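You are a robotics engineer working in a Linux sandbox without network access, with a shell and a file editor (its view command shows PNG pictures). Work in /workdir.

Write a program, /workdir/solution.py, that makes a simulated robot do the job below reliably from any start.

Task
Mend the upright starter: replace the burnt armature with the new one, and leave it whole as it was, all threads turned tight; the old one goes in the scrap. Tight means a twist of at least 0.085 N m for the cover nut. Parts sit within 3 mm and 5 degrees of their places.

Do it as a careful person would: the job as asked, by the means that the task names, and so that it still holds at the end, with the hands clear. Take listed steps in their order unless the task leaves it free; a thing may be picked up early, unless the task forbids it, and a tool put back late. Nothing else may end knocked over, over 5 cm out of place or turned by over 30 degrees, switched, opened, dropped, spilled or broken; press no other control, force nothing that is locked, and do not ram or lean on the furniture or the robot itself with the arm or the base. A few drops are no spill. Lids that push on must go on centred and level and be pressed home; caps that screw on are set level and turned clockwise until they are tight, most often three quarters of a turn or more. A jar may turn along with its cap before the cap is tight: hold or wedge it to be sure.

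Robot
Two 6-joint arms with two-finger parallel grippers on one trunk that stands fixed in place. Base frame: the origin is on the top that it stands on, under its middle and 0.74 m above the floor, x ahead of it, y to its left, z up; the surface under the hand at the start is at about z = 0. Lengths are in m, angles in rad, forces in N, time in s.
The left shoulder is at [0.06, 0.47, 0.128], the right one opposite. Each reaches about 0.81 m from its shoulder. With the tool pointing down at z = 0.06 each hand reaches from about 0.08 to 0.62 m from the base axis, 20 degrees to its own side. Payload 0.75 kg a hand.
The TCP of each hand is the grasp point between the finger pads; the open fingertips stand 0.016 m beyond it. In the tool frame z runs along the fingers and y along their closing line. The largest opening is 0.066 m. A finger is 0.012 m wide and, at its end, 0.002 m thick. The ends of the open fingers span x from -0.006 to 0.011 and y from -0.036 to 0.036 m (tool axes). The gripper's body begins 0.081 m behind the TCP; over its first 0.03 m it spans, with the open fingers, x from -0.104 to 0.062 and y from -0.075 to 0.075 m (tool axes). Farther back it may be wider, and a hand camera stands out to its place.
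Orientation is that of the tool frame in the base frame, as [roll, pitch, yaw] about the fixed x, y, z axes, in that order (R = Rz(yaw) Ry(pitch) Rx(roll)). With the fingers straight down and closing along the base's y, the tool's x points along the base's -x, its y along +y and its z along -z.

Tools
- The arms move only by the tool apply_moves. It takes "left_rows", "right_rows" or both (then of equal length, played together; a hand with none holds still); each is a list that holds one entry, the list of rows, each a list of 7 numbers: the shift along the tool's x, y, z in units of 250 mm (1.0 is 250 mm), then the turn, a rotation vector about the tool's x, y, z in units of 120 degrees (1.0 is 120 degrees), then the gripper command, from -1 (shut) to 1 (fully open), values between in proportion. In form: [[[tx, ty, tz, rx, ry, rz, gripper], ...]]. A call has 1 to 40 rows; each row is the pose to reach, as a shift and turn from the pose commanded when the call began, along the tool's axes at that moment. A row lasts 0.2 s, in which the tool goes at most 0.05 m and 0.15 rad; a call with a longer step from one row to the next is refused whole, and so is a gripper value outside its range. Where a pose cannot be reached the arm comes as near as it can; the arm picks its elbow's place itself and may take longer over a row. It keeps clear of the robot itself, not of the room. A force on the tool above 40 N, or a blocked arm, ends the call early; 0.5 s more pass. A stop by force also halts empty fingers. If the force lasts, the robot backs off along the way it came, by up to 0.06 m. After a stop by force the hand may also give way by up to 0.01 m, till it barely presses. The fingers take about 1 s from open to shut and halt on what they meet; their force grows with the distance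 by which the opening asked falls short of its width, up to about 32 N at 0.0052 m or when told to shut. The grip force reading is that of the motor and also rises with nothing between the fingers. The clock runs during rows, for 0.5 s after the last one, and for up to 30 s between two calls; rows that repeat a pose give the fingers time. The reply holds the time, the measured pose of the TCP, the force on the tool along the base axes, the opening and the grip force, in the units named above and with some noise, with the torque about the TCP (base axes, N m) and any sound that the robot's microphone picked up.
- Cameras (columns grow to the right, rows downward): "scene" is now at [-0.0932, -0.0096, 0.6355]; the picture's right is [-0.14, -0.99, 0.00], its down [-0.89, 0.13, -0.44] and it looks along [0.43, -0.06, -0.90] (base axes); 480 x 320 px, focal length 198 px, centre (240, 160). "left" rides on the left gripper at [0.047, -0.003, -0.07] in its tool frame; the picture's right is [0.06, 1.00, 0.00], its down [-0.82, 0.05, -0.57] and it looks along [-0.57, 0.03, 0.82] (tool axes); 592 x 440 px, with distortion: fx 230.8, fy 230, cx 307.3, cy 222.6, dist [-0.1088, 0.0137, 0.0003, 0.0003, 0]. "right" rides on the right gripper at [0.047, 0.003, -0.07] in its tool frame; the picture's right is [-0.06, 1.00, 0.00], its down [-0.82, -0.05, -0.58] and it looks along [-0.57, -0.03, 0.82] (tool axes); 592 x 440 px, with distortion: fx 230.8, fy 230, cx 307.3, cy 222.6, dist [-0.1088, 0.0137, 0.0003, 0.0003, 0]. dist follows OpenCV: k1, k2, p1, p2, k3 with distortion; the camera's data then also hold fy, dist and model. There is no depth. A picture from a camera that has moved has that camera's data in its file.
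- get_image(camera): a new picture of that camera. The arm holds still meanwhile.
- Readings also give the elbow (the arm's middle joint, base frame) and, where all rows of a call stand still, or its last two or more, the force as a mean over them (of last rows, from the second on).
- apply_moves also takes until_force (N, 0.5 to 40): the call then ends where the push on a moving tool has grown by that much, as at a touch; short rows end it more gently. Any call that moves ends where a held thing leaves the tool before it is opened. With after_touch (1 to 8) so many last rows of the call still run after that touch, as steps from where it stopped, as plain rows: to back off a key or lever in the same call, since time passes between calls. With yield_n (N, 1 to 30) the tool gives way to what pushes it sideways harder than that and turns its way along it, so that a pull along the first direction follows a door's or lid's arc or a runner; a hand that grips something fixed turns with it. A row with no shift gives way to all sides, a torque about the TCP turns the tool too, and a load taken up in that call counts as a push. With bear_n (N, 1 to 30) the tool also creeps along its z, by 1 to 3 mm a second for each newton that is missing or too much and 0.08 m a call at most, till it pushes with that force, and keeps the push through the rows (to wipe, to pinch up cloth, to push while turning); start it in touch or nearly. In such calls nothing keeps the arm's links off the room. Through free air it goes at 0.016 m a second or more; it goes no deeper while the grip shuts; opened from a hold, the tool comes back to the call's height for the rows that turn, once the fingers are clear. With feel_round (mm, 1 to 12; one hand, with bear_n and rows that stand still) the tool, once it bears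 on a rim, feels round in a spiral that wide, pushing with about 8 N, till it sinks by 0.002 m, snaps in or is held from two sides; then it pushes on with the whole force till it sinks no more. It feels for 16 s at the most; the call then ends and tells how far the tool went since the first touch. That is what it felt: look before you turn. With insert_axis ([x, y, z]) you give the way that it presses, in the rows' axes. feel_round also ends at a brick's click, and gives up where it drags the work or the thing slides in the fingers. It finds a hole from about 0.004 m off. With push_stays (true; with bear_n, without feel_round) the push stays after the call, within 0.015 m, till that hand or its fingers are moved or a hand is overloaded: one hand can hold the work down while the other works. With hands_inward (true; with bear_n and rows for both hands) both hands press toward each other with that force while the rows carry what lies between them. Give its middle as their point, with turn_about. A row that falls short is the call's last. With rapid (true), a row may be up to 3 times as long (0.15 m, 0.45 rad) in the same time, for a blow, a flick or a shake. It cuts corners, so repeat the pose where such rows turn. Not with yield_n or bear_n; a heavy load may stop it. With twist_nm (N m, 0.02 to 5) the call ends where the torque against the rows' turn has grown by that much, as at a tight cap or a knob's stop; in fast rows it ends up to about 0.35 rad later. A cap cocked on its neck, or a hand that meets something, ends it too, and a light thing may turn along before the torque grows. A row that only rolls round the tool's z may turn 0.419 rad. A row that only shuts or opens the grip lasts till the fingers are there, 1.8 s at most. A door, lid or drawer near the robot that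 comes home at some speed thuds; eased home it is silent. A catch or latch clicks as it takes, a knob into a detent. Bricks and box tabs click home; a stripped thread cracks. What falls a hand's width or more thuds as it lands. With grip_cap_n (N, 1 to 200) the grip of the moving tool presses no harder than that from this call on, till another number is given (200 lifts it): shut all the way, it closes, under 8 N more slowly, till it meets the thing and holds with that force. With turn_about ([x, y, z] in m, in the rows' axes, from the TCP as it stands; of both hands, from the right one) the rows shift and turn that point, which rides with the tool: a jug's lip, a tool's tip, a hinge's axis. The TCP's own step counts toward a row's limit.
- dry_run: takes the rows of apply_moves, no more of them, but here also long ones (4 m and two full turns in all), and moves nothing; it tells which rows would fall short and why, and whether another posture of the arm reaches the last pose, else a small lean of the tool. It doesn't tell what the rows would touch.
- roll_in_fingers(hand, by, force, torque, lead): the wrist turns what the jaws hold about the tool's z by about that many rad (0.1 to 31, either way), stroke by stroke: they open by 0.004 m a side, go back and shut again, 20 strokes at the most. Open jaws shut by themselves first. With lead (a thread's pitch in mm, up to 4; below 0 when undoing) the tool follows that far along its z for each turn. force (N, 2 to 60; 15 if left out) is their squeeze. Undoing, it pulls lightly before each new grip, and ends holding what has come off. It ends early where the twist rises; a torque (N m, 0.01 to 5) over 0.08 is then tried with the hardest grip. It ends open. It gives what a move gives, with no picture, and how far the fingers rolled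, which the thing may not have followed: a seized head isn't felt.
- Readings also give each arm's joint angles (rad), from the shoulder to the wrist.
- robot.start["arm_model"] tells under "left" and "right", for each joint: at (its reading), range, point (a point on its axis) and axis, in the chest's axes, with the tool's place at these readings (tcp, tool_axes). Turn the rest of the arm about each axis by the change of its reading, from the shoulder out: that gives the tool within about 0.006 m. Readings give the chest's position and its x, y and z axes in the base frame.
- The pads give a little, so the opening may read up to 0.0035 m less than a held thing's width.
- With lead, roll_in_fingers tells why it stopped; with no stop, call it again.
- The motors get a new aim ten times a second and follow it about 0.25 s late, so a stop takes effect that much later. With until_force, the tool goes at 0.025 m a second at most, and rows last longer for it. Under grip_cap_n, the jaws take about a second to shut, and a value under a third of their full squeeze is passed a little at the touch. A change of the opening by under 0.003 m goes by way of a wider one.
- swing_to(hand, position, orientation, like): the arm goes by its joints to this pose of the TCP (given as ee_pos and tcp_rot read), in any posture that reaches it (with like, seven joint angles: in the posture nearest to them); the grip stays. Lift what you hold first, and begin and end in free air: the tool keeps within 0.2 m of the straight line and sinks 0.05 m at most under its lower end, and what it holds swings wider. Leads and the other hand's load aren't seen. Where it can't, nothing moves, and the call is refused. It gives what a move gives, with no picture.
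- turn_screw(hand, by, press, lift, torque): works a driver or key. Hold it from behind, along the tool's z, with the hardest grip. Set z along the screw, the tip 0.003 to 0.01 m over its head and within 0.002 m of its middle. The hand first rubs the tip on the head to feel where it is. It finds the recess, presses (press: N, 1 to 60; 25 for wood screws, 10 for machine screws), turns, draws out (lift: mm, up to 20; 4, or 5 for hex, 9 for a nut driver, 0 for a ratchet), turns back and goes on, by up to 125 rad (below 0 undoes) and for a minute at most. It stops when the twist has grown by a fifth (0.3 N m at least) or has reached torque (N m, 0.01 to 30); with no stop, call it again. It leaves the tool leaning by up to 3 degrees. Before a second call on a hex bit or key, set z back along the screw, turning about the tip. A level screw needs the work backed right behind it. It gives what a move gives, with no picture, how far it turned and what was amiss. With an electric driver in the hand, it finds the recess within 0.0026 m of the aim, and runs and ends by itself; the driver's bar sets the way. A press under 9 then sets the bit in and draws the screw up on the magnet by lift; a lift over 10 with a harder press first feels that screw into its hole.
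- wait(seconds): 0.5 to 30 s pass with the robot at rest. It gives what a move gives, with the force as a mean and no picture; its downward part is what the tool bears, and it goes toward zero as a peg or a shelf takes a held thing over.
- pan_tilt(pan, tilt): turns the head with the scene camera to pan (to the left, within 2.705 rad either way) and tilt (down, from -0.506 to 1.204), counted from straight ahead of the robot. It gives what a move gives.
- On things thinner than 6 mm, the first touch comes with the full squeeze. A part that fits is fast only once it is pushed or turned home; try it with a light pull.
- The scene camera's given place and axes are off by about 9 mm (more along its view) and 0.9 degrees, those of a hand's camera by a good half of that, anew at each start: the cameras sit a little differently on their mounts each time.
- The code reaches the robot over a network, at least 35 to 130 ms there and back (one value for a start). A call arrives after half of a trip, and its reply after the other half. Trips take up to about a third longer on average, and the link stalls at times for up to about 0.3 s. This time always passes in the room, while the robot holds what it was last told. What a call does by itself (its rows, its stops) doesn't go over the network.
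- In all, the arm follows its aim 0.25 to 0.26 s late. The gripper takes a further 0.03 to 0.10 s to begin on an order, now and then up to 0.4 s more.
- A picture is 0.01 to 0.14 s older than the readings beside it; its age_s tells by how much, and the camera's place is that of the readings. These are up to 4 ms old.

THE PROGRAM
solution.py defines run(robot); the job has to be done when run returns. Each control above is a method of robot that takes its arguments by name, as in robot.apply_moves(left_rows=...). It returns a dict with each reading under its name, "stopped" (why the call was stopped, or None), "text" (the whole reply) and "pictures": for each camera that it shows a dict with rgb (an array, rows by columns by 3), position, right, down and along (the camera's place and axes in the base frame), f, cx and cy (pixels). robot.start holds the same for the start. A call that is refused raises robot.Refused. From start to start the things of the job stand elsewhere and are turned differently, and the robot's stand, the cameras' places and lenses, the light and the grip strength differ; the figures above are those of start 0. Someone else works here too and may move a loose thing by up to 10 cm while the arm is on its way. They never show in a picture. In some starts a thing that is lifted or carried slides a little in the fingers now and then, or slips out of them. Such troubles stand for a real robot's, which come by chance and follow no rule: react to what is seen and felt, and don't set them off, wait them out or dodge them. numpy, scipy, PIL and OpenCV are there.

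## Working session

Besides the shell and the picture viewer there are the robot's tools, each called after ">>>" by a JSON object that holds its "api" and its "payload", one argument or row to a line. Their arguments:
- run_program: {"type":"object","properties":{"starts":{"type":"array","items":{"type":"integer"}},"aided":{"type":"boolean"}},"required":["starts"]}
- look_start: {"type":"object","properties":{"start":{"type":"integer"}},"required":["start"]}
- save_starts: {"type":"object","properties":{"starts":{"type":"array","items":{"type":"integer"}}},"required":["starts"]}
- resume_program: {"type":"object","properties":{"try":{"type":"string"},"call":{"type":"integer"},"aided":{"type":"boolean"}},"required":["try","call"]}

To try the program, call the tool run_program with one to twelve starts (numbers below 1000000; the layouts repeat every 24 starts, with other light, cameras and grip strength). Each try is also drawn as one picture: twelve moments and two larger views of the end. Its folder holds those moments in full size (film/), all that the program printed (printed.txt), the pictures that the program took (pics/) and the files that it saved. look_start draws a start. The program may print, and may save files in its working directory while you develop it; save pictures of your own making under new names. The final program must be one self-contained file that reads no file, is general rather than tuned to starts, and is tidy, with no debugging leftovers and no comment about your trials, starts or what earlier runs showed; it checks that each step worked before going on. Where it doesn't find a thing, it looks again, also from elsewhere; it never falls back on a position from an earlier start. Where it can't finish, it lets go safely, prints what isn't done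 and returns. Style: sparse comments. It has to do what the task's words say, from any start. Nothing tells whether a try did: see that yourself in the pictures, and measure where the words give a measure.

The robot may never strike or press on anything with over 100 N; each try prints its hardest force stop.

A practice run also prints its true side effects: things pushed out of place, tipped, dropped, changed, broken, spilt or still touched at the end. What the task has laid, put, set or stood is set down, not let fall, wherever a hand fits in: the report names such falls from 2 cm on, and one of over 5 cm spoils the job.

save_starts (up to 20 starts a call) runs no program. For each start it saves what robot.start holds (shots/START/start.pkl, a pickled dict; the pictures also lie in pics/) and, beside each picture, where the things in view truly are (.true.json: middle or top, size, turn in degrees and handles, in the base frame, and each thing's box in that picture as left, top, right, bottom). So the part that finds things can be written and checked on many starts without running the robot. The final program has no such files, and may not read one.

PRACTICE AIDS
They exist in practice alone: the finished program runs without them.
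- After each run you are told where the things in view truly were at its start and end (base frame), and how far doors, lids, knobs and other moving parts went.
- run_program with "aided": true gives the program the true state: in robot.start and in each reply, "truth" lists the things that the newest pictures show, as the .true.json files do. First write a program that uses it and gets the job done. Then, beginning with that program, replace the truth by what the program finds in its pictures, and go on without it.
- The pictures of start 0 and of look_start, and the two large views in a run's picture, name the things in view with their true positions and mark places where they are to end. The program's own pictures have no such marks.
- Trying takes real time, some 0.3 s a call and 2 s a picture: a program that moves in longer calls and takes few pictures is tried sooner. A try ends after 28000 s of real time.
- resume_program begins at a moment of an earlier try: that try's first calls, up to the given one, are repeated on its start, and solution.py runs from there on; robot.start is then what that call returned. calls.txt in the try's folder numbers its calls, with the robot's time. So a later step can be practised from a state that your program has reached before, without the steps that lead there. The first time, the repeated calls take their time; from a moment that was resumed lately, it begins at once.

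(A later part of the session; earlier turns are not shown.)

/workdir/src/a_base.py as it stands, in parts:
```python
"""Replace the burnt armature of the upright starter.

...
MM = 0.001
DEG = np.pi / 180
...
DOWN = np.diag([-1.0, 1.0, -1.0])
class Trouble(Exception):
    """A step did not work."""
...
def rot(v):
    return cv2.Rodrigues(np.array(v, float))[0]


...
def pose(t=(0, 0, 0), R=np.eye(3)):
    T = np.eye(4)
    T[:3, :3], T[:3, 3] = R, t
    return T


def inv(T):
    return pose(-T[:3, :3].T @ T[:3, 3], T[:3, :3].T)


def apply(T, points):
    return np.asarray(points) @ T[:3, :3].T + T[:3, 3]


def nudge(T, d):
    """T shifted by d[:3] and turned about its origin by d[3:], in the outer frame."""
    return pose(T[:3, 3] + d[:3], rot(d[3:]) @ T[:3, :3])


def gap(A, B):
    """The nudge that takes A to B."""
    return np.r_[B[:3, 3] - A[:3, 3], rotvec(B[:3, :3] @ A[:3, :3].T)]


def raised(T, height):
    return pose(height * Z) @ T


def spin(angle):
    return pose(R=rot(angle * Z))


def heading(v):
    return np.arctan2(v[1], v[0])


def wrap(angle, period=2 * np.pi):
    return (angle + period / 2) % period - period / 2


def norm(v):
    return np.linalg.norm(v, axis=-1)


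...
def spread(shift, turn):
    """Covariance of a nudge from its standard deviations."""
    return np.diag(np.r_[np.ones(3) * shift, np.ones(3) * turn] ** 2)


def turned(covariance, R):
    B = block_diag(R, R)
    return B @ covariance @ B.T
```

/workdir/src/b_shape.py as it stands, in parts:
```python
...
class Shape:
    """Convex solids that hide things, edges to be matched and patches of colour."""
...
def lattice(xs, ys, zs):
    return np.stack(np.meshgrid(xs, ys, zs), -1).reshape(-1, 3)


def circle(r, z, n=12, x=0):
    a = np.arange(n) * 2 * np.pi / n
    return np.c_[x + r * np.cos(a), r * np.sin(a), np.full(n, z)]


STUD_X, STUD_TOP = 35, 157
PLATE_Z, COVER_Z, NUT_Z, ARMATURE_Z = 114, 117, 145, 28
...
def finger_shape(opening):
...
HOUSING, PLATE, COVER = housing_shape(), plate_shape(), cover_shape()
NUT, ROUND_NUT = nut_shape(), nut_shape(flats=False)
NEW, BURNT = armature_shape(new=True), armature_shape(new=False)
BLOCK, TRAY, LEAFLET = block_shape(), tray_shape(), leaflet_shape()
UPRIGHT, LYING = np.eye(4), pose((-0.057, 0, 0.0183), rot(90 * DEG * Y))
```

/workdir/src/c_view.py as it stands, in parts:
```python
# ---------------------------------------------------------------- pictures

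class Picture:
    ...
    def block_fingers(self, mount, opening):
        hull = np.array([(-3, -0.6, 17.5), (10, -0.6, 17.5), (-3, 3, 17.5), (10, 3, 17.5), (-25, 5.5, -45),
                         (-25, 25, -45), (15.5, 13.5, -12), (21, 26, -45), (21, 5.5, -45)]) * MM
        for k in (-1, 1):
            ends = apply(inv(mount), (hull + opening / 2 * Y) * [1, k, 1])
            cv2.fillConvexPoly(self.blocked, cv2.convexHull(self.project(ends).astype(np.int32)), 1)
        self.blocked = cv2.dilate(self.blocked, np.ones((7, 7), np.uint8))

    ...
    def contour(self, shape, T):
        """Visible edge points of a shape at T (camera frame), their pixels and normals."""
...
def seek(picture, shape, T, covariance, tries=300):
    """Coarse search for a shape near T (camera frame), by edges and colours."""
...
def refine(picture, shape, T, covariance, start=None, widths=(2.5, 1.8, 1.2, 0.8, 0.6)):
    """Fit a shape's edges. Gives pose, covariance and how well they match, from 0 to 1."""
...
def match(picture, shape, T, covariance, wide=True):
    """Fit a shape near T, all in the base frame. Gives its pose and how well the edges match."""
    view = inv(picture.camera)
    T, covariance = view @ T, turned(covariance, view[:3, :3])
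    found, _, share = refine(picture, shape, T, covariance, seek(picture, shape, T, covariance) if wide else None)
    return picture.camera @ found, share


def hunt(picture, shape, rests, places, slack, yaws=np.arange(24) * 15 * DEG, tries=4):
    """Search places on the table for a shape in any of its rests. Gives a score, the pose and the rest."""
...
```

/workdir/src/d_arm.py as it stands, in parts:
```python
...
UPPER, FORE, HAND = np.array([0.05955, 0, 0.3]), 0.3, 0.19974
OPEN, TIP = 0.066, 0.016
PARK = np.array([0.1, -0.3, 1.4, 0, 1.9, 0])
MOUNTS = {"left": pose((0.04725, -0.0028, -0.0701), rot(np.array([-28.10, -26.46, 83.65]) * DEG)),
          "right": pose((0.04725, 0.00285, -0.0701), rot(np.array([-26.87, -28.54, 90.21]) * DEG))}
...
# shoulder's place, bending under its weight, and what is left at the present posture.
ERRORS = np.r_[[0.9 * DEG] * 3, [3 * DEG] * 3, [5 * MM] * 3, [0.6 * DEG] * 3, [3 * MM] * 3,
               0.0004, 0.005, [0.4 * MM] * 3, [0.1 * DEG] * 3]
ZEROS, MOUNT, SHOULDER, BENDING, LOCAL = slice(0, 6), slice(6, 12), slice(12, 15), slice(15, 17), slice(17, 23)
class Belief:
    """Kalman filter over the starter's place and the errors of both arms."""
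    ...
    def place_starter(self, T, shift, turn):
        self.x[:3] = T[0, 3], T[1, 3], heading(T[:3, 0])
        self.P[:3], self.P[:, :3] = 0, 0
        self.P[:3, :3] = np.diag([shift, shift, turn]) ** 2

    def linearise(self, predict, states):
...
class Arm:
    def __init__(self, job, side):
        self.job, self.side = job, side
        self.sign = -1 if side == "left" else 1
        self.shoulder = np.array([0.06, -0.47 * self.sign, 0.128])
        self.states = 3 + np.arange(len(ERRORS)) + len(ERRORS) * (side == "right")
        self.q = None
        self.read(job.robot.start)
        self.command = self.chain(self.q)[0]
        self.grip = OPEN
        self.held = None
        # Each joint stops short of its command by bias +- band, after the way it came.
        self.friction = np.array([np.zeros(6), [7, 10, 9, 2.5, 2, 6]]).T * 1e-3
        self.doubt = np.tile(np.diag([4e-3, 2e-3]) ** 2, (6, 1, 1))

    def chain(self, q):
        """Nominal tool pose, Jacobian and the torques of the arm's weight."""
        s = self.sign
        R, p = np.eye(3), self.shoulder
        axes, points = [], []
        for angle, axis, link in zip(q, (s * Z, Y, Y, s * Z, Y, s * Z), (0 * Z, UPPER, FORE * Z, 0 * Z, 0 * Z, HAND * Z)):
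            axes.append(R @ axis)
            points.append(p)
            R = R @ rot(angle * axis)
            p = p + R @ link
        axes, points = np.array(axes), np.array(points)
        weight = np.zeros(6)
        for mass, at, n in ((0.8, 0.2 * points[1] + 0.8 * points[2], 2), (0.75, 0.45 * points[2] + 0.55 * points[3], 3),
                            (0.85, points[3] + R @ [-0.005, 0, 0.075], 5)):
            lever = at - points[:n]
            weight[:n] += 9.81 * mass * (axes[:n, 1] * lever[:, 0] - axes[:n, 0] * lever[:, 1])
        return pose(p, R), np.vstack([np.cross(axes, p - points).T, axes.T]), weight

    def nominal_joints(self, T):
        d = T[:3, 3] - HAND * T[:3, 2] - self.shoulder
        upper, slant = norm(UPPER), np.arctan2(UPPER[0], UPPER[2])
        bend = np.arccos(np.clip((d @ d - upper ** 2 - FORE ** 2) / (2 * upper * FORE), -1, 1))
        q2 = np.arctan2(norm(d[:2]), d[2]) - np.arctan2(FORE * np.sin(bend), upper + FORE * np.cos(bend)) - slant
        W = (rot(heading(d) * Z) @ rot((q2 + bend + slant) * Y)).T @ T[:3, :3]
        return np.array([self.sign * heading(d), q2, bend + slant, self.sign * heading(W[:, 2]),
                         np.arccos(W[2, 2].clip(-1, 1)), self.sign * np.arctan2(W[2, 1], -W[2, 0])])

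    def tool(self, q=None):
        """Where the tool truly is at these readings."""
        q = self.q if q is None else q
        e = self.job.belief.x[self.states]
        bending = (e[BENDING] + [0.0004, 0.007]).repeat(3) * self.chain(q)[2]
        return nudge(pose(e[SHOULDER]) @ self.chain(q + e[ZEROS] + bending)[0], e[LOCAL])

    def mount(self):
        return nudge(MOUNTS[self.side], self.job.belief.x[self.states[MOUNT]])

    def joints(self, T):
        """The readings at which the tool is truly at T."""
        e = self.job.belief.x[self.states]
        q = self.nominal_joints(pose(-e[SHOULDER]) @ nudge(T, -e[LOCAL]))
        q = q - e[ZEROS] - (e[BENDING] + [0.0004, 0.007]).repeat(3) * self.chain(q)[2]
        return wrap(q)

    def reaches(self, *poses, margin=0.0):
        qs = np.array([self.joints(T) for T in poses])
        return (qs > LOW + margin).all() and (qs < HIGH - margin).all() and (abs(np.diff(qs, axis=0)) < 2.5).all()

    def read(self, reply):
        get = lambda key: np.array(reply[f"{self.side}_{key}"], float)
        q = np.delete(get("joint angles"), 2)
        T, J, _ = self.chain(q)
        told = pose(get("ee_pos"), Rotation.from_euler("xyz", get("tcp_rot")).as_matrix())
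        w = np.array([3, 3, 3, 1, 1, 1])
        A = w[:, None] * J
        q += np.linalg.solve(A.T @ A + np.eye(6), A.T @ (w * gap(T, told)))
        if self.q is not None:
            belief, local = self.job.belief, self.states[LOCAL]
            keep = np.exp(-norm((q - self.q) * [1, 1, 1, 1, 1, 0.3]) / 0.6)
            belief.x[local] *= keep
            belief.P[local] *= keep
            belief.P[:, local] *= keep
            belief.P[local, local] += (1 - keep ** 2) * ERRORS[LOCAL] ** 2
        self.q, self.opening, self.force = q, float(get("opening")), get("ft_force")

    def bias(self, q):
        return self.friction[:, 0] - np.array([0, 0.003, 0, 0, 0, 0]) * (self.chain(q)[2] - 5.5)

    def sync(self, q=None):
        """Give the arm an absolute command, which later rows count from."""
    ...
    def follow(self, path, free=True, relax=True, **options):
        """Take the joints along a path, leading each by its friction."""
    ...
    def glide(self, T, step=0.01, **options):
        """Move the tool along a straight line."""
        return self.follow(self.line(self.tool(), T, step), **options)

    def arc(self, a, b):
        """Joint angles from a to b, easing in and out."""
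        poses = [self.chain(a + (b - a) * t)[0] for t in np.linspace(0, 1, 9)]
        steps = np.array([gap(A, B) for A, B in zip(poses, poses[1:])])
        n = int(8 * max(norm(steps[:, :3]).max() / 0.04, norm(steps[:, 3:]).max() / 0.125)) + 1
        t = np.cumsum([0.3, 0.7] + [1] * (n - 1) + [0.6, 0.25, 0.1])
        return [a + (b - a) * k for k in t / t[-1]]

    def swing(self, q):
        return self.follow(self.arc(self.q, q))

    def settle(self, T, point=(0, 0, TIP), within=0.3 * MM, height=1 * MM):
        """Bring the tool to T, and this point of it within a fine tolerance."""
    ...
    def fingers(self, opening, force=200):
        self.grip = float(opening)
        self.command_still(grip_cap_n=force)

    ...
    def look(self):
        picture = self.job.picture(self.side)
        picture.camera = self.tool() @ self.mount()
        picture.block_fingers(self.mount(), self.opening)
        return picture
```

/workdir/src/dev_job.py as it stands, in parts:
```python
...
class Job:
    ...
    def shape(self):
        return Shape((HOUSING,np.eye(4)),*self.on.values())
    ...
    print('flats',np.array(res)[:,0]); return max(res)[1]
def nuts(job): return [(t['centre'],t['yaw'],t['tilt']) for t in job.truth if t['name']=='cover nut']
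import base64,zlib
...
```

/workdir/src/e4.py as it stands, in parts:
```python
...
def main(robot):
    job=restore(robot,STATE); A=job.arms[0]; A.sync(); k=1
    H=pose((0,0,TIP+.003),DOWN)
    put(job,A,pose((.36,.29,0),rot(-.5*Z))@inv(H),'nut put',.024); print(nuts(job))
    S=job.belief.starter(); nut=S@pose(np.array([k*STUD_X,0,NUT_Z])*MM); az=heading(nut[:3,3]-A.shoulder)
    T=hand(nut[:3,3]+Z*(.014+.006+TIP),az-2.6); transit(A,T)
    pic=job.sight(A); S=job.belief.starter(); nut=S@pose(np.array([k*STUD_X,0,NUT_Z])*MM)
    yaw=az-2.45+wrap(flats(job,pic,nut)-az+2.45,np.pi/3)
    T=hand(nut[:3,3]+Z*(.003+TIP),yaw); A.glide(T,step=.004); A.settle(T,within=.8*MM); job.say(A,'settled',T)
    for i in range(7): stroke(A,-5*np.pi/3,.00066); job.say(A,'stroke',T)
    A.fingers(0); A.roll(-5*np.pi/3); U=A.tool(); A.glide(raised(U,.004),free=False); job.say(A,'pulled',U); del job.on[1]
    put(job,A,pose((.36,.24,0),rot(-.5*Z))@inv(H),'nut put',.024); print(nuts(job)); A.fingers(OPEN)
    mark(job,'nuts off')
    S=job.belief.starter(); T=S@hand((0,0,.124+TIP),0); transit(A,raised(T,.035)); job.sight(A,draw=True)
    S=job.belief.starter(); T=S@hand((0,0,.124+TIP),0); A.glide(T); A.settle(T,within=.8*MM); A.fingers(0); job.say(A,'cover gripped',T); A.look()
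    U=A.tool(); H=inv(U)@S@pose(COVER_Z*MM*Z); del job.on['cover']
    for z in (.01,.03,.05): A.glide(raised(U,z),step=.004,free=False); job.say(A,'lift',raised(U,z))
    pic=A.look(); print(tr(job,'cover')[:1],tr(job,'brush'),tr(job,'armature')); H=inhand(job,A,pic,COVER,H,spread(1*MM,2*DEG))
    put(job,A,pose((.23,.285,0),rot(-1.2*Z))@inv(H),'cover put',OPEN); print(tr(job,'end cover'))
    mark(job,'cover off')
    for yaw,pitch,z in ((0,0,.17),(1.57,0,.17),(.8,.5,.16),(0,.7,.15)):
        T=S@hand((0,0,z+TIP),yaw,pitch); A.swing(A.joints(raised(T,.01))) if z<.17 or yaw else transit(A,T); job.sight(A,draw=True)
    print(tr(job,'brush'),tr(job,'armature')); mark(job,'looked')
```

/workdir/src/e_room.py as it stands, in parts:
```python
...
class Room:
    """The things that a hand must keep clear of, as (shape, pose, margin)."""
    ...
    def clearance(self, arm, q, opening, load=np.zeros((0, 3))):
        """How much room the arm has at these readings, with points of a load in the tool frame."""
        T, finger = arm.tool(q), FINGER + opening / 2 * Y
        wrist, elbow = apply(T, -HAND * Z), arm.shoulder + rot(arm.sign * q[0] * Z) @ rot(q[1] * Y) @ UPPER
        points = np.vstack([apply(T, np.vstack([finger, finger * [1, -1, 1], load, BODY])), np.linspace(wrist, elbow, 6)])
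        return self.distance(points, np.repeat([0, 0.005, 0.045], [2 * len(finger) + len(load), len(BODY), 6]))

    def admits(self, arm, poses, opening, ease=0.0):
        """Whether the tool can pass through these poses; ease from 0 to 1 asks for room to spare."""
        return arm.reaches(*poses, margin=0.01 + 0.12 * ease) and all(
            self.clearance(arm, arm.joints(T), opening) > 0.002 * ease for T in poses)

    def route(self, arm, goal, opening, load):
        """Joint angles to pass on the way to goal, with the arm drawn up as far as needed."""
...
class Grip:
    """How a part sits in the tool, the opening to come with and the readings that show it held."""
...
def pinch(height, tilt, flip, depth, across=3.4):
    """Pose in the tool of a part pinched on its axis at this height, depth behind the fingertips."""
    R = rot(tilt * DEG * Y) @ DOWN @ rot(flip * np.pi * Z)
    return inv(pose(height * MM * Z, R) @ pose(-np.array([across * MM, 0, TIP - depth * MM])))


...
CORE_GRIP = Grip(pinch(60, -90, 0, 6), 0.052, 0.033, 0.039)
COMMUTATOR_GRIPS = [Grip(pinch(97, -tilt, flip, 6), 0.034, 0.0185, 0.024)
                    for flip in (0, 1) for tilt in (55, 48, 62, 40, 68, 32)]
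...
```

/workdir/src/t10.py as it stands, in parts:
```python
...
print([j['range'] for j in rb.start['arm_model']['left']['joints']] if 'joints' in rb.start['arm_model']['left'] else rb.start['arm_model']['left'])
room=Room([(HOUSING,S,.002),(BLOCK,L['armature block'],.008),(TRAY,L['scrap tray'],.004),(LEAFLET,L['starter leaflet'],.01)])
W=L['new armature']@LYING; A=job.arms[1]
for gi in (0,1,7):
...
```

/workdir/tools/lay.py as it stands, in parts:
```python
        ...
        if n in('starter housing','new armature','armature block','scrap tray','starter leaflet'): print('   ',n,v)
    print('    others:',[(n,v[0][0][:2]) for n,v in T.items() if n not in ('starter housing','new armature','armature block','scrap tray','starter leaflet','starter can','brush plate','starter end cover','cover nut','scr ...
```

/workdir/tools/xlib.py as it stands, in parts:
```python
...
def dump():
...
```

```bash
cd /workdir/src; cp dev_job.py old_dev_job.py; python - <<'E'
s=open('d_arm.py').read()
s=s.replace('''ERRORS = np.r_[[0.9 * DEG] * 3, [3 * DEG] * 3, [5 * MM] * 3,''','''ERRORS = np.r_[[0.9 * DEG] * 3, [3 * DEG] * 3, [5.5 * MM] * 3,''')
s=s.replace('''        self.q = None
        self.read''','''        self.q, self.load = None, 0.0
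        self.read''')
s=s.replace('''        self.held = None
''','''        self.held, self.hold = None, None
''')
s=s.replace('''        e = self.job.belief.x[self.states]
        bending = (e[BENDING] + [0.0004, 0.007]).repeat(3) * self.chain(q)[2]
        return nudge(pose(e[SHOULDER]) @ self.chain(q + e[ZEROS] + bending)[0], e[LOCAL])
''','''        e = self.job.belief.x[self.states]
        return nudge(pose(e[SHOULDER]) @ self.chain(q + self.unread(q))[0], e[LOCAL])

    def unread(self, q):
        e, (_, J, weight) = self.job.belief.x[self.states], self.chain(q)
        return e[ZEROS] + (e[BENDING] + [0.0004, 0.007]).repeat(3) * (weight - self.load * J[2])
''')
s=s.replace('''        q = q - e[ZEROS] - (e[BENDING] + [0.0004, 0.007]).repeat(3) * self.chain(q)[2]
        return wrap(q)
''','''        return wrap(q - self.unread(q))
''')
s=s.replace('''        return self.friction[:, 0] - np.array([0, 0.003, 0, 0, 0, 0]) * (self.chain(q)[2] - 5.5)
''','''        _, J, weight = self.chain(q)
        return self.friction[:, 0] - np.array([0, 0.003, 0, 0, 0, 0]) * (weight - 5.5) + self.load * SAG * J[2]
''')
s=s.replace('''OPEN, TIP = 0.066, 0.016
''','''OPEN, TIP = 0.066, 0.016
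SAG = np.array([0, 0.0044, 0.0048, 0.02, 0.02, 0.02])
''')
s=s.replace('''        self.q, self.opening, self.force = q, float(get("opening")), get("ft_force")
''','''        self.q, self.opening, self.twist = q, float(get("opening")), get("torque")[2]
''')
s=s.replace('''    def swing(self, q):
        return self.follow(self.arc(self.q, q))
''','''    def swing(self, *stops):
        stops = [self.q, *stops]
        return self.follow([q for a, b in zip(stops, stops[1:]) if norm(b - a) > 1e-4 for q in self.arc(a, b)])
''')
s=s.replace('''        picture.block_fingers(self.mount(), self.opening)
''','''        picture.block_fingers(self.mount(), self.opening)
        if self.held:
            picture.blockers = Shape((self.held.shape, inv(self.mount()) @ self.hold))
''')
# faster chain
a=s.index('    def chain(self, q):'); b=s.index('    def nominal_joints')
s=s[:a]+'''    def chain(self, q):
        """Nominal tool pose, Jacobian and the torques of the arm's weight."""
        R, p, up = np.eye(3), self.shoulder, self.sign * Z
        axes, points = np.zeros((2, 6, 3))
        for j, (axis, link) in enumerate(((up, 0 * Z), (Y, UPPER), (Y, FORE * Z), (up, 0 * Z), (Y, 0 * Z), (up, HAND * Z))):
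            axes[j], points[j] = R @ axis, p
            R = R @ rot(q[j] * axis)
            p = p + R @ link
        weight = np.zeros(6)
        for mass, at, n in ((0.8, 0.2 * points[1] + 0.8 * points[2], 2), (0.75, 0.45 * points[2] + 0.55 * points[3], 3),
                            (0.85, points[3] + R @ [-0.005, 0, 0.075], 5)):
            lever = at - points[:n]
            weight[:n] += 9.81 * mass * (axes[:n, 1] * lever[:, 0] - axes[:n, 0] * lever[:, 1])
        return pose(p, R), np.vstack([np.cross(axes, p - points).T, axes.T]), weight

'''+s[b:]
open('d_arm.py','w').write(s)
s=open('a_base.py').read()
s=s.rstrip('\n')+'''


def pivoted(covariance, lever):
    """Covariance of a nudge about a point, as seen at another that lies lever from it."""
    B = np.eye(6)
    B[:3, 3:] = np.cross(np.eye(3), lever).T
    return B @ covariance @ B.T


def flat(T):
    """The nearest pose that stands level on the table."""
    return pose(T[:3, 3] * [1, 1, 0]) @ spin(heading(T[:3, 0]))


'''
open('a_base.py','w').write(s)
s=open('e_room.py').read()
s=s.replace("Grip(pinch(97, -tilt, flip, 6), 0.034, 0.0185, 0.024)","Grip(pinch(97.5, -tilt, flip, 5), 0.032, 0.0185, 0.024)")
open('e_room.py','w').write(s)
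E
cat > f_job.py <<'E'
# ---------------------------------------------------------------- seeing

class Thing:
    def __init__(self, name, shape, seat=None, rest=UPRIGHT, margin=0.006, weight=0.0):
        self.name, self.shape, self.rest, self.margin, self.weight = name, shape, rest, margin, weight
        self.seat = None if seat is None else pose(np.array(seat) * MM)
        self.pose = None


def table_places(xs, ys, pitch):
    return lattice(np.arange(*xs, pitch), np.arange(*ys, pitch), 0)


class Bench:
    """The robot, and what it knows of the things before it."""

    def __init__(self, robot):
        self.robot, self.belief = robot, Belief()
        self.arms = [Arm(self, side) for side in ("left", "right")]
        self.nuts = [Thing("cover nut", ROUND_NUT, (k * STUD_X, 0, NUT_Z)) for k in (-1, 1)]
        self.cover = Thing("end cover", COVER, (0, 0, COVER_Z))
        self.plate = Thing("brush plate", PLATE, (0, 0, PLATE_Z), pose(4 * MM * Z))
        self.burnt = Thing("burnt armature", BURNT, (0, 0, ARMATURE_Z), LYING, weight=4.4)
        self.new = Thing("new armature", NEW, (0, 0, ARMATURE_Z), LYING, weight=4.4)
        self.block, self.tray = Thing("block", BLOCK), Thing("scrap tray", TRAY, margin=0.004)
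        self.leaflet = Thing("leaflet", LEAFLET, margin=0.01)
        self.fitted = [self.burnt, self.plate, self.cover, *self.nuts]
        self.things = [*self.fitted, self.new, self.block, self.tray, self.leaflet]
        self.head_error = np.zeros(3)
        self.bare = None

    def call(self, name, **arguments):
        reply = getattr(self.robot, name)(**arguments)
        for arm in self.arms:
            arm.read(reply)
        return reply

    def picture(self, camera):
        return Picture(self.robot.get_image(camera=camera)["pictures"][camera])

    def where(self, thing):
        return self.belief.starter() @ thing.seat if thing in self.fitted else thing.pose

    def starter_shape(self):
        return Shape((HOUSING, UPRIGHT), *((part.shape, part.seat) for part in self.fitted))

    def room(self, *without):
        there = [thing for thing in self.things if thing not in without and self.where(thing) is not None]
        return Room([(HOUSING, self.belief.starter(), 0.002)] + [
            (thing.shape, self.where(thing), 0.002 if thing in self.fitted else thing.margin) for thing in there])

    def travel(self, arm, goal):
        """Swing to a pose, or to joint angles, round whatever is in the way."""
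        load = apply(arm.hold, arm.held.shape.points()[::3]) if arm.held else np.zeros((0, 3))
        goal = arm.joints(goal) if goal.ndim == 2 else goal
        return arm.swing(*self.room().route(arm, goal, max(arm.opening, arm.grip), load)[1:])

    def overview(self, pan=-0.1, tilt=1.03):
        self.call("pan_tilt", pan=pan, tilt=tilt)
        picture = self.picture("scene")
        picture.camera[:3, 3] += self.head_error
        return picture

    def survey(self):
        """Find everything with the head camera, and learn both arms' errors at the starter."""
        for arm in self.arms:
            arm.sync()
            arm.swing(arm.q - 0.15 * np.eye(6)[1], PARK)
        starter = Thing("starter", self.starter_shape())
        sought = {starter: ((0.05, 0.55), (-0.35, 0.35), 0.012), self.new: ((0, 0.6), (-0.5, 0.4), 0.007),
                  self.block: ((0, 0.6), (-0.5, 0.25), 0.01), self.tray: ((0, 0.6), (-0.65, 0.3), 0.012),
                  self.leaflet: ((0.2, 0.7), (-0.3, 0.3), 0.015)}
        scores = dict.fromkeys(sought, 0.25)
        for view in ((-0.1, 1.03), (-0.45, 0.95), (0.25, 1.15)):
            picture = self.overview(*view)
            self.bare = self.bare or picture
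            for thing in [thing for thing in sought if scores[thing] < 0.5]:
                yaws = np.arange(-45, 46, 5) if thing is self.leaflet else np.arange(0, 360, 15)
                score, T, _ = hunt(picture, thing.shape, [thing.rest], table_places(*sought[thing]), 0.003, yaws * DEG)
                if score > scores[thing]:
                    scores[thing], thing.pose = score, flat(T @ inv(thing.rest)) @ thing.rest
            if min(scores.values()) >= 0.5:
                break
        for thing in (starter, self.new, self.tray):
            if thing.pose is None:
                raise Trouble(f"the {thing.name} isn't found")
        self.belief.place_starter(starter.pose, 0.015, 2 * DEG)
        for arm in sorted(self.arms, key=lambda arm: -norm(arm.shoulder - starter.pose[:3, 3])):
            self.calibrate(arm)
            self.travel(arm, PARK)
        self.head_error = (self.belief.starter() - starter.pose)[:3, 3]
        self.bare.camera[:3, 3] += self.head_error
        for thing in self.things:
            if thing.pose is not None:
                thing.pose = pose(self.head_error) @ thing.pose

    def calibrate(self, arm):
        self.sight_fingers(arm)
        seen = 0
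        for turn, pitch, roll, up in ((0, 0.25, 0, 0.1), (1.3, 0, 0.3, 0.07), (2.6, -0.3, 0, 0.06), (-0.2, 0, -0.3, 0.05),
                                      (-1.3, 0.3, 0, 0.06), (-2.6, 0, 0, 0.05)):
            top, room = apply(self.belief.starter(), STUD_TOP * MM * Z), self.room()
            outward = heading(top - arm.shoulder)
            for lean in np.arange(0, 1, 0.15):
                R = rot(outward * Z) @ rot(-lean * Y) @ rot(turn * Z) @ rot(-pitch * Y) @ rot(roll * X) @ DOWN
                T = pose(top - R[:, 2] * (up + TIP), R)
                if arm.reaches(T, margin=0.06) and room.clearance(arm, arm.joints(T), OPEN) > 0.015:
                    self.travel(arm, T)
                    seen += self.sight(arm, arm.look())
                    break
        if seen < 2:
            raise Trouble(f"the {arm.side} hand's camera doesn't find the starter")

    def learn(self, picture, shape, predict, states, slack, least):
        """Fit a shape where the belief predicts it in the camera's frame, and correct the belief."""
        T, H = self.belief.linearise(predict, states)
        prior = H @ self.belief.P @ H.T + slack
        for widen in (2 * (np.trace(prior[:3, :3]) > 0.002 ** 2), 6):
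            start = seek(picture, shape, T, widen * prior) if widen else None
            found, posterior, share = refine(picture, shape, T, prior, start)
            self.report("learn", share, gap(T, found), prior)
            if share > least:
                self.belief.learn(H, prior, gap(T, found), posterior)
                return True
        return False

    def sight_fingers(self, arm):
        return self.learn(self.picture(arm.side), finger_shape(arm.opening), lambda: inv(arm.mount()),
                          arm.states[MOUNT], spread(0.3 * MM, 0.2 * DEG), 0.6)

    def sight(self, arm, picture):
        seen = self.learn(picture, self.starter_shape(), lambda: inv(arm.tool() @ arm.mount()) @ self.belief.starter(),
                          [0, 1, 2, *arm.states], spread(0.15 * MM, 0.05 * DEG), 0.42)
        picture.camera = arm.tool() @ arm.mount()
        return seen

    def spot(self, picture, thing, shift=0.008, turn=5 * DEG):
        """Fit a thing on the table near its known place."""
        place = flat(thing.pose @ inv(thing.rest))
        T = place @ thing.rest
        doubt = pivoted(spread([shift, shift, 0.002], [0.4 * DEG, 0.4 * DEG, turn]), (T - place)[:3, 3])
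        found, share = match(picture, thing.shape, T, doubt)
        likeness = picture.likeness(thing.shape, inv(picture.camera) @ found)
        self.report("spot " + thing.name, share, gap(T, found), doubt, likeness)
        if share > 0.35 and likeness >= 0:
            thing.pose = found
            return True
        return False

    def sight_held(self, arm, picture, slide=0.003, pivot=4 * DEG):
        """Fit the held part in the tool. Gives how well it matches."""
        tool, pad = arm.tool(), np.array([0.0034, 0, TIP - 0.005])
        doubt = pivoted(spread([slide, 0.4 * MM, slide], [1 * DEG, pivot, 1 * DEG]), arm.hold[:3, 3] - pad)
        picture.blockers = Shape()
        found, share = match(picture, arm.held.shape, tool @ arm.hold, turned(doubt, tool[:3, :3]))
        self.report("held " + arm.held.name, share, gap(arm.hold, inv(tool) @ found), doubt)
        if share > 0.3:
            arm.hold = inv(tool) @ found
        return share


E
cat > dev.py <<'E'
import pickle, time, base64, zlib
np.set_printoptions(precision=2, suppress=True, linewidth=190)
LOG=[]
def dots(pic,items,name,s=2):
    im=cv2.resize(pic.rgb,None,fx=s,fy=s,interpolation=cv2.INTER_CUBIC)
    for k,(sh,T) in enumerate(items):
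        for u,v in pic.contour(sh,T)[1]: cv2.circle(im,(int(((u+.5)*s-.5)*16),int(((v+.5)*s-.5)*16)),12,[(0,255,0),(255,0,255),(0,255,255),(255,255,0)][k%4],-1,cv2.LINE_AA,4)
    cv2.imwrite(name,im[::-1,::-1,::-1],[cv2.IMWRITE_JPEG_QUALITY,88])
class Dev(globals().get('Job',Bench)):
    n=0; truth=None
    def __init__(self,robot):
        super().__init__(robot); self.reply=robot.start
    def call(self,name,**k):
        r=super().call(name,**k); self.n+=1; self.reply=r
        LOG.append(('call',self.n,name,k,{a:b for a,b in r.items() if a not in('pictures',)}))
        if r['stopped']: print(self.n,'STOPPED',r['stopped'][:110])
        for l in r['text'].split('\n'):
            if 'sound' in l or 'short' in l: print(self.n,'TEXT',l[:150])
        return r
    def picture(self,cam):
        r=self.robot.get_image(camera=cam); self.n+=1; self.truth=r.get('truth')
        LOG.append(('pic',self.n,cam,{k:v for k,v in r['pictures'][cam].items() if k!='rgb'},r.get('truth'),self.snap()))
        return Picture(r['pictures'][cam])
    def note(self,arm,start,at,way,run,cmd,free):
        LOG.append(('move',self.n,arm.side,start,at,way,run,cmd,arm.q.copy(),free,arm.friction.copy(),arm.load))
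    def report(self,tag,share,d,S,*more):
        print(self.n,tag,'%.2f m %.0f'%(share,d@np.linalg.solve(S,d)),d[:3]*1e3,d[3:]/DEG,*['%.2f'%v for v in more])
    def say(self,arm,tag,T=None):
        r=self.reply; s=arm.side; now=arm.tool()
        e='' if T is None else 'err %s %s'%(gap(T,now)[:3]*1e3,gap(T,now)[3:]/DEG)
        print(self.n,tag,s[0],'t',r['t'],e,'F',r[s+'_ft_force'],'T',r[s+'_torque'],'op',arm.opening,'ff',r[s+'_finger_force'])
    def tr(self,name): return [(t['centre'],t['yaw'],t['tilt']) for t in self.truth or [] if name in t['name'] and 'centre' in t]
    def snap(self):
        ix=lambda t:None if t is None else self.things.index(t)
        return pickle.loads(pickle.dumps(dict(n=self.n,x=self.belief.x,P=self.belief.P.astype(np.float32) if 0 else self.belief.P,head=self.head_error,fitted=[ix(t) for t in self.fitted],
            things=[{k:v for k,v in vars(t).items() if k in('pose','rest')} for t in self.things],
            arms=[dict({k:v for k,v in vars(a).items() if k in('friction','doubt','grip','command','hold','load','q','opening')},held=ix(a.held)) for a in self.arms])))
    def unsnap(self,s):
        self.n=s['n']; self.belief.x,self.belief.P,self.head_error=s['x'].copy(),s['P'].copy(),s['head']; self.fitted=[self.things[i] for i in s['fitted']]
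        for t,v in zip(self.things,s['things']): vars(t).update(v)
        for a,v in zip(self.arms,s['arms']): vars(a).update(v); a.held=None if v['held'] is None else self.things[v['held']]
    def mark(self,name,extra=None):
        s=self.snap(); s['extra']=extra; LOG.append(('mark',self.n,name,s)); print(self.n,'MARK',name,'t',self.reply['t'])
def restore(robot,text):
    s=pickle.loads(zlib.decompress(base64.b64decode(text))); job=Dev(robot); job.unsnap(s); job.extra=s.get('extra'); return job
def run(robot):
    try: main(robot)
    finally: pickle.dump(LOG,open('log.pkl','wb'))
E
cat > mk.sh <<'E'
#!/bin/bash
cd /workdir/src; cat a_base.py b_shape.py c_view.py d_arm.py e_room.py f_job.py $(ls g_job.py 2>/dev/null) dev.py "$@" > ../solution.py; python -m py_compile ../solution.py
E
cat > e7.py <<'E'
def main(robot):
    job=Dev(robot); job.survey(); job.mark('surveyed')
    tr={t['name']:t for t in robot.start['truth']}
    print('starter',job.belief.x[:3]*[1e3,1e3,1/DEG],tr['starter can']['centre'],tr['starter can']['yaw'],'head',job.head_error*1e3)
    for t,n in((job.new,'new armature'),(job.block,'armature block'),(job.tray,'scrap tray')): print(n,(t.pose@inv(t.rest))[:2,3]*1e3-np.array(tr[n]['centre'][:2])*1e3)
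    part=job.new; room=job.room(part)
    plans=[(A,g) for g in COMMUTATOR_GRIPS[:6] for A in job.arms[::-1] if room.admits(A,[raised(part.pose,z)@inv(g.hold) for z in(0,.05)],g.wide,.3)]
    print([(A.side,COMMUTATOR_GRIPS.index(g)) for A,g in plans]); A,g=plans[0]
    job.travel(A,raised(part.pose,.05)@inv(g.hold)); pic=A.look(); job.spot(pic,part); dots(pic,[(NEW,inv(pic.camera)@part.pose)],'a%d.jpg'%job.n)
    print((part.pose@inv(part.rest))[:3,3],job.tr('new'))
    A.grip=g.wide; A.glide(raised(part.pose,.02)@inv(g.hold)); pic=A.look(); job.spot(pic,part,.002,1*DEG)
    T=part.pose@inv(g.hold); A.glide(T,step=.004); A.settle(T,within=.8*MM); job.mark('at new',COMMUTATOR_GRIPS.index(g)); A.fingers(0); job.say(A,'gripped',T)
    A.held,A.hold=part,g.hold; W=part.pose; part.pose=None
    def check(tag,T):
        pic=A.look(); job.say(A,tag,T); job.sight_held(A,pic,pivot=8*DEG); dots(pic,[(NEW,inv(A.mount())@A.hold)],'h%d.jpg'%job.n); print('   total',gap(g.hold,A.hold)*np.repeat([1e3,1/DEG],3),job.tr('new'))
    check('gripped',T); A.load=4.4
    for z in(.006,.02,.04):
        A.glide(raised(T,z),step=.003,free=False); check('lift',raised(T,z))
    job.call('wait',seconds=4); check('waited',raised(T,.04))
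    U=A.tool(); ax=U[:3,1]; 
    for sgn in(1,-1):
        q=A.q.copy(); q[4]+=sgn*.5
        if (A.tool(q)@A.hold)[2,2]>(U@A.hold)[2,2]: break
    q[1]-=.25; A.swing(A.q-.25*np.eye(6)[1],q); check('swung',A.tool(q))
    job.call('wait',seconds=3); check('waited',A.tool(q))
E
./mk.sh e7.py; python - <<'E'
import sys; sys.path.insert(0,'/workdir')
from solution import *
import time
rb=type('R',(),{})(); rb.start=pickle.load(open('/workdir/shots/0/start.pkl','rb')); job=Dev(rb); job.belief.place_starter(pose((.2,.12,0)),.01,.01)
A=job.arms[0]; t=time.time(); r=job.room().route(A,PARK,OPEN,np.zeros((0,3))); print(r,time.time()-t)
d=np.r_[0,0,0,.01,.02,.03]; l=np.array([.1,.2,.3]); B=np.eye(6); B[:3,3:]=np.cross(np.eye(3),l).T; print(B@d*1e3,np.cross(d[3:],l)*1e3)
E
```

```text
[array([ 0.87,  0.07,  1.29, -0.  ,  1.8 ,  0.86]), array([ 0.87,  0.07,  1.29, -0.  ,  1.8 ,  0.86]), array([ 0.1, -0.3,  1.4,  0. ,  1.9,  0. ]), array([ 0.1, -0.3,  1.4,  0. ,  1.9,  0. ])] 0.0836172103881836
[-0.  0.  0. 10. 20. 30.] [0. 0. 0.]
```

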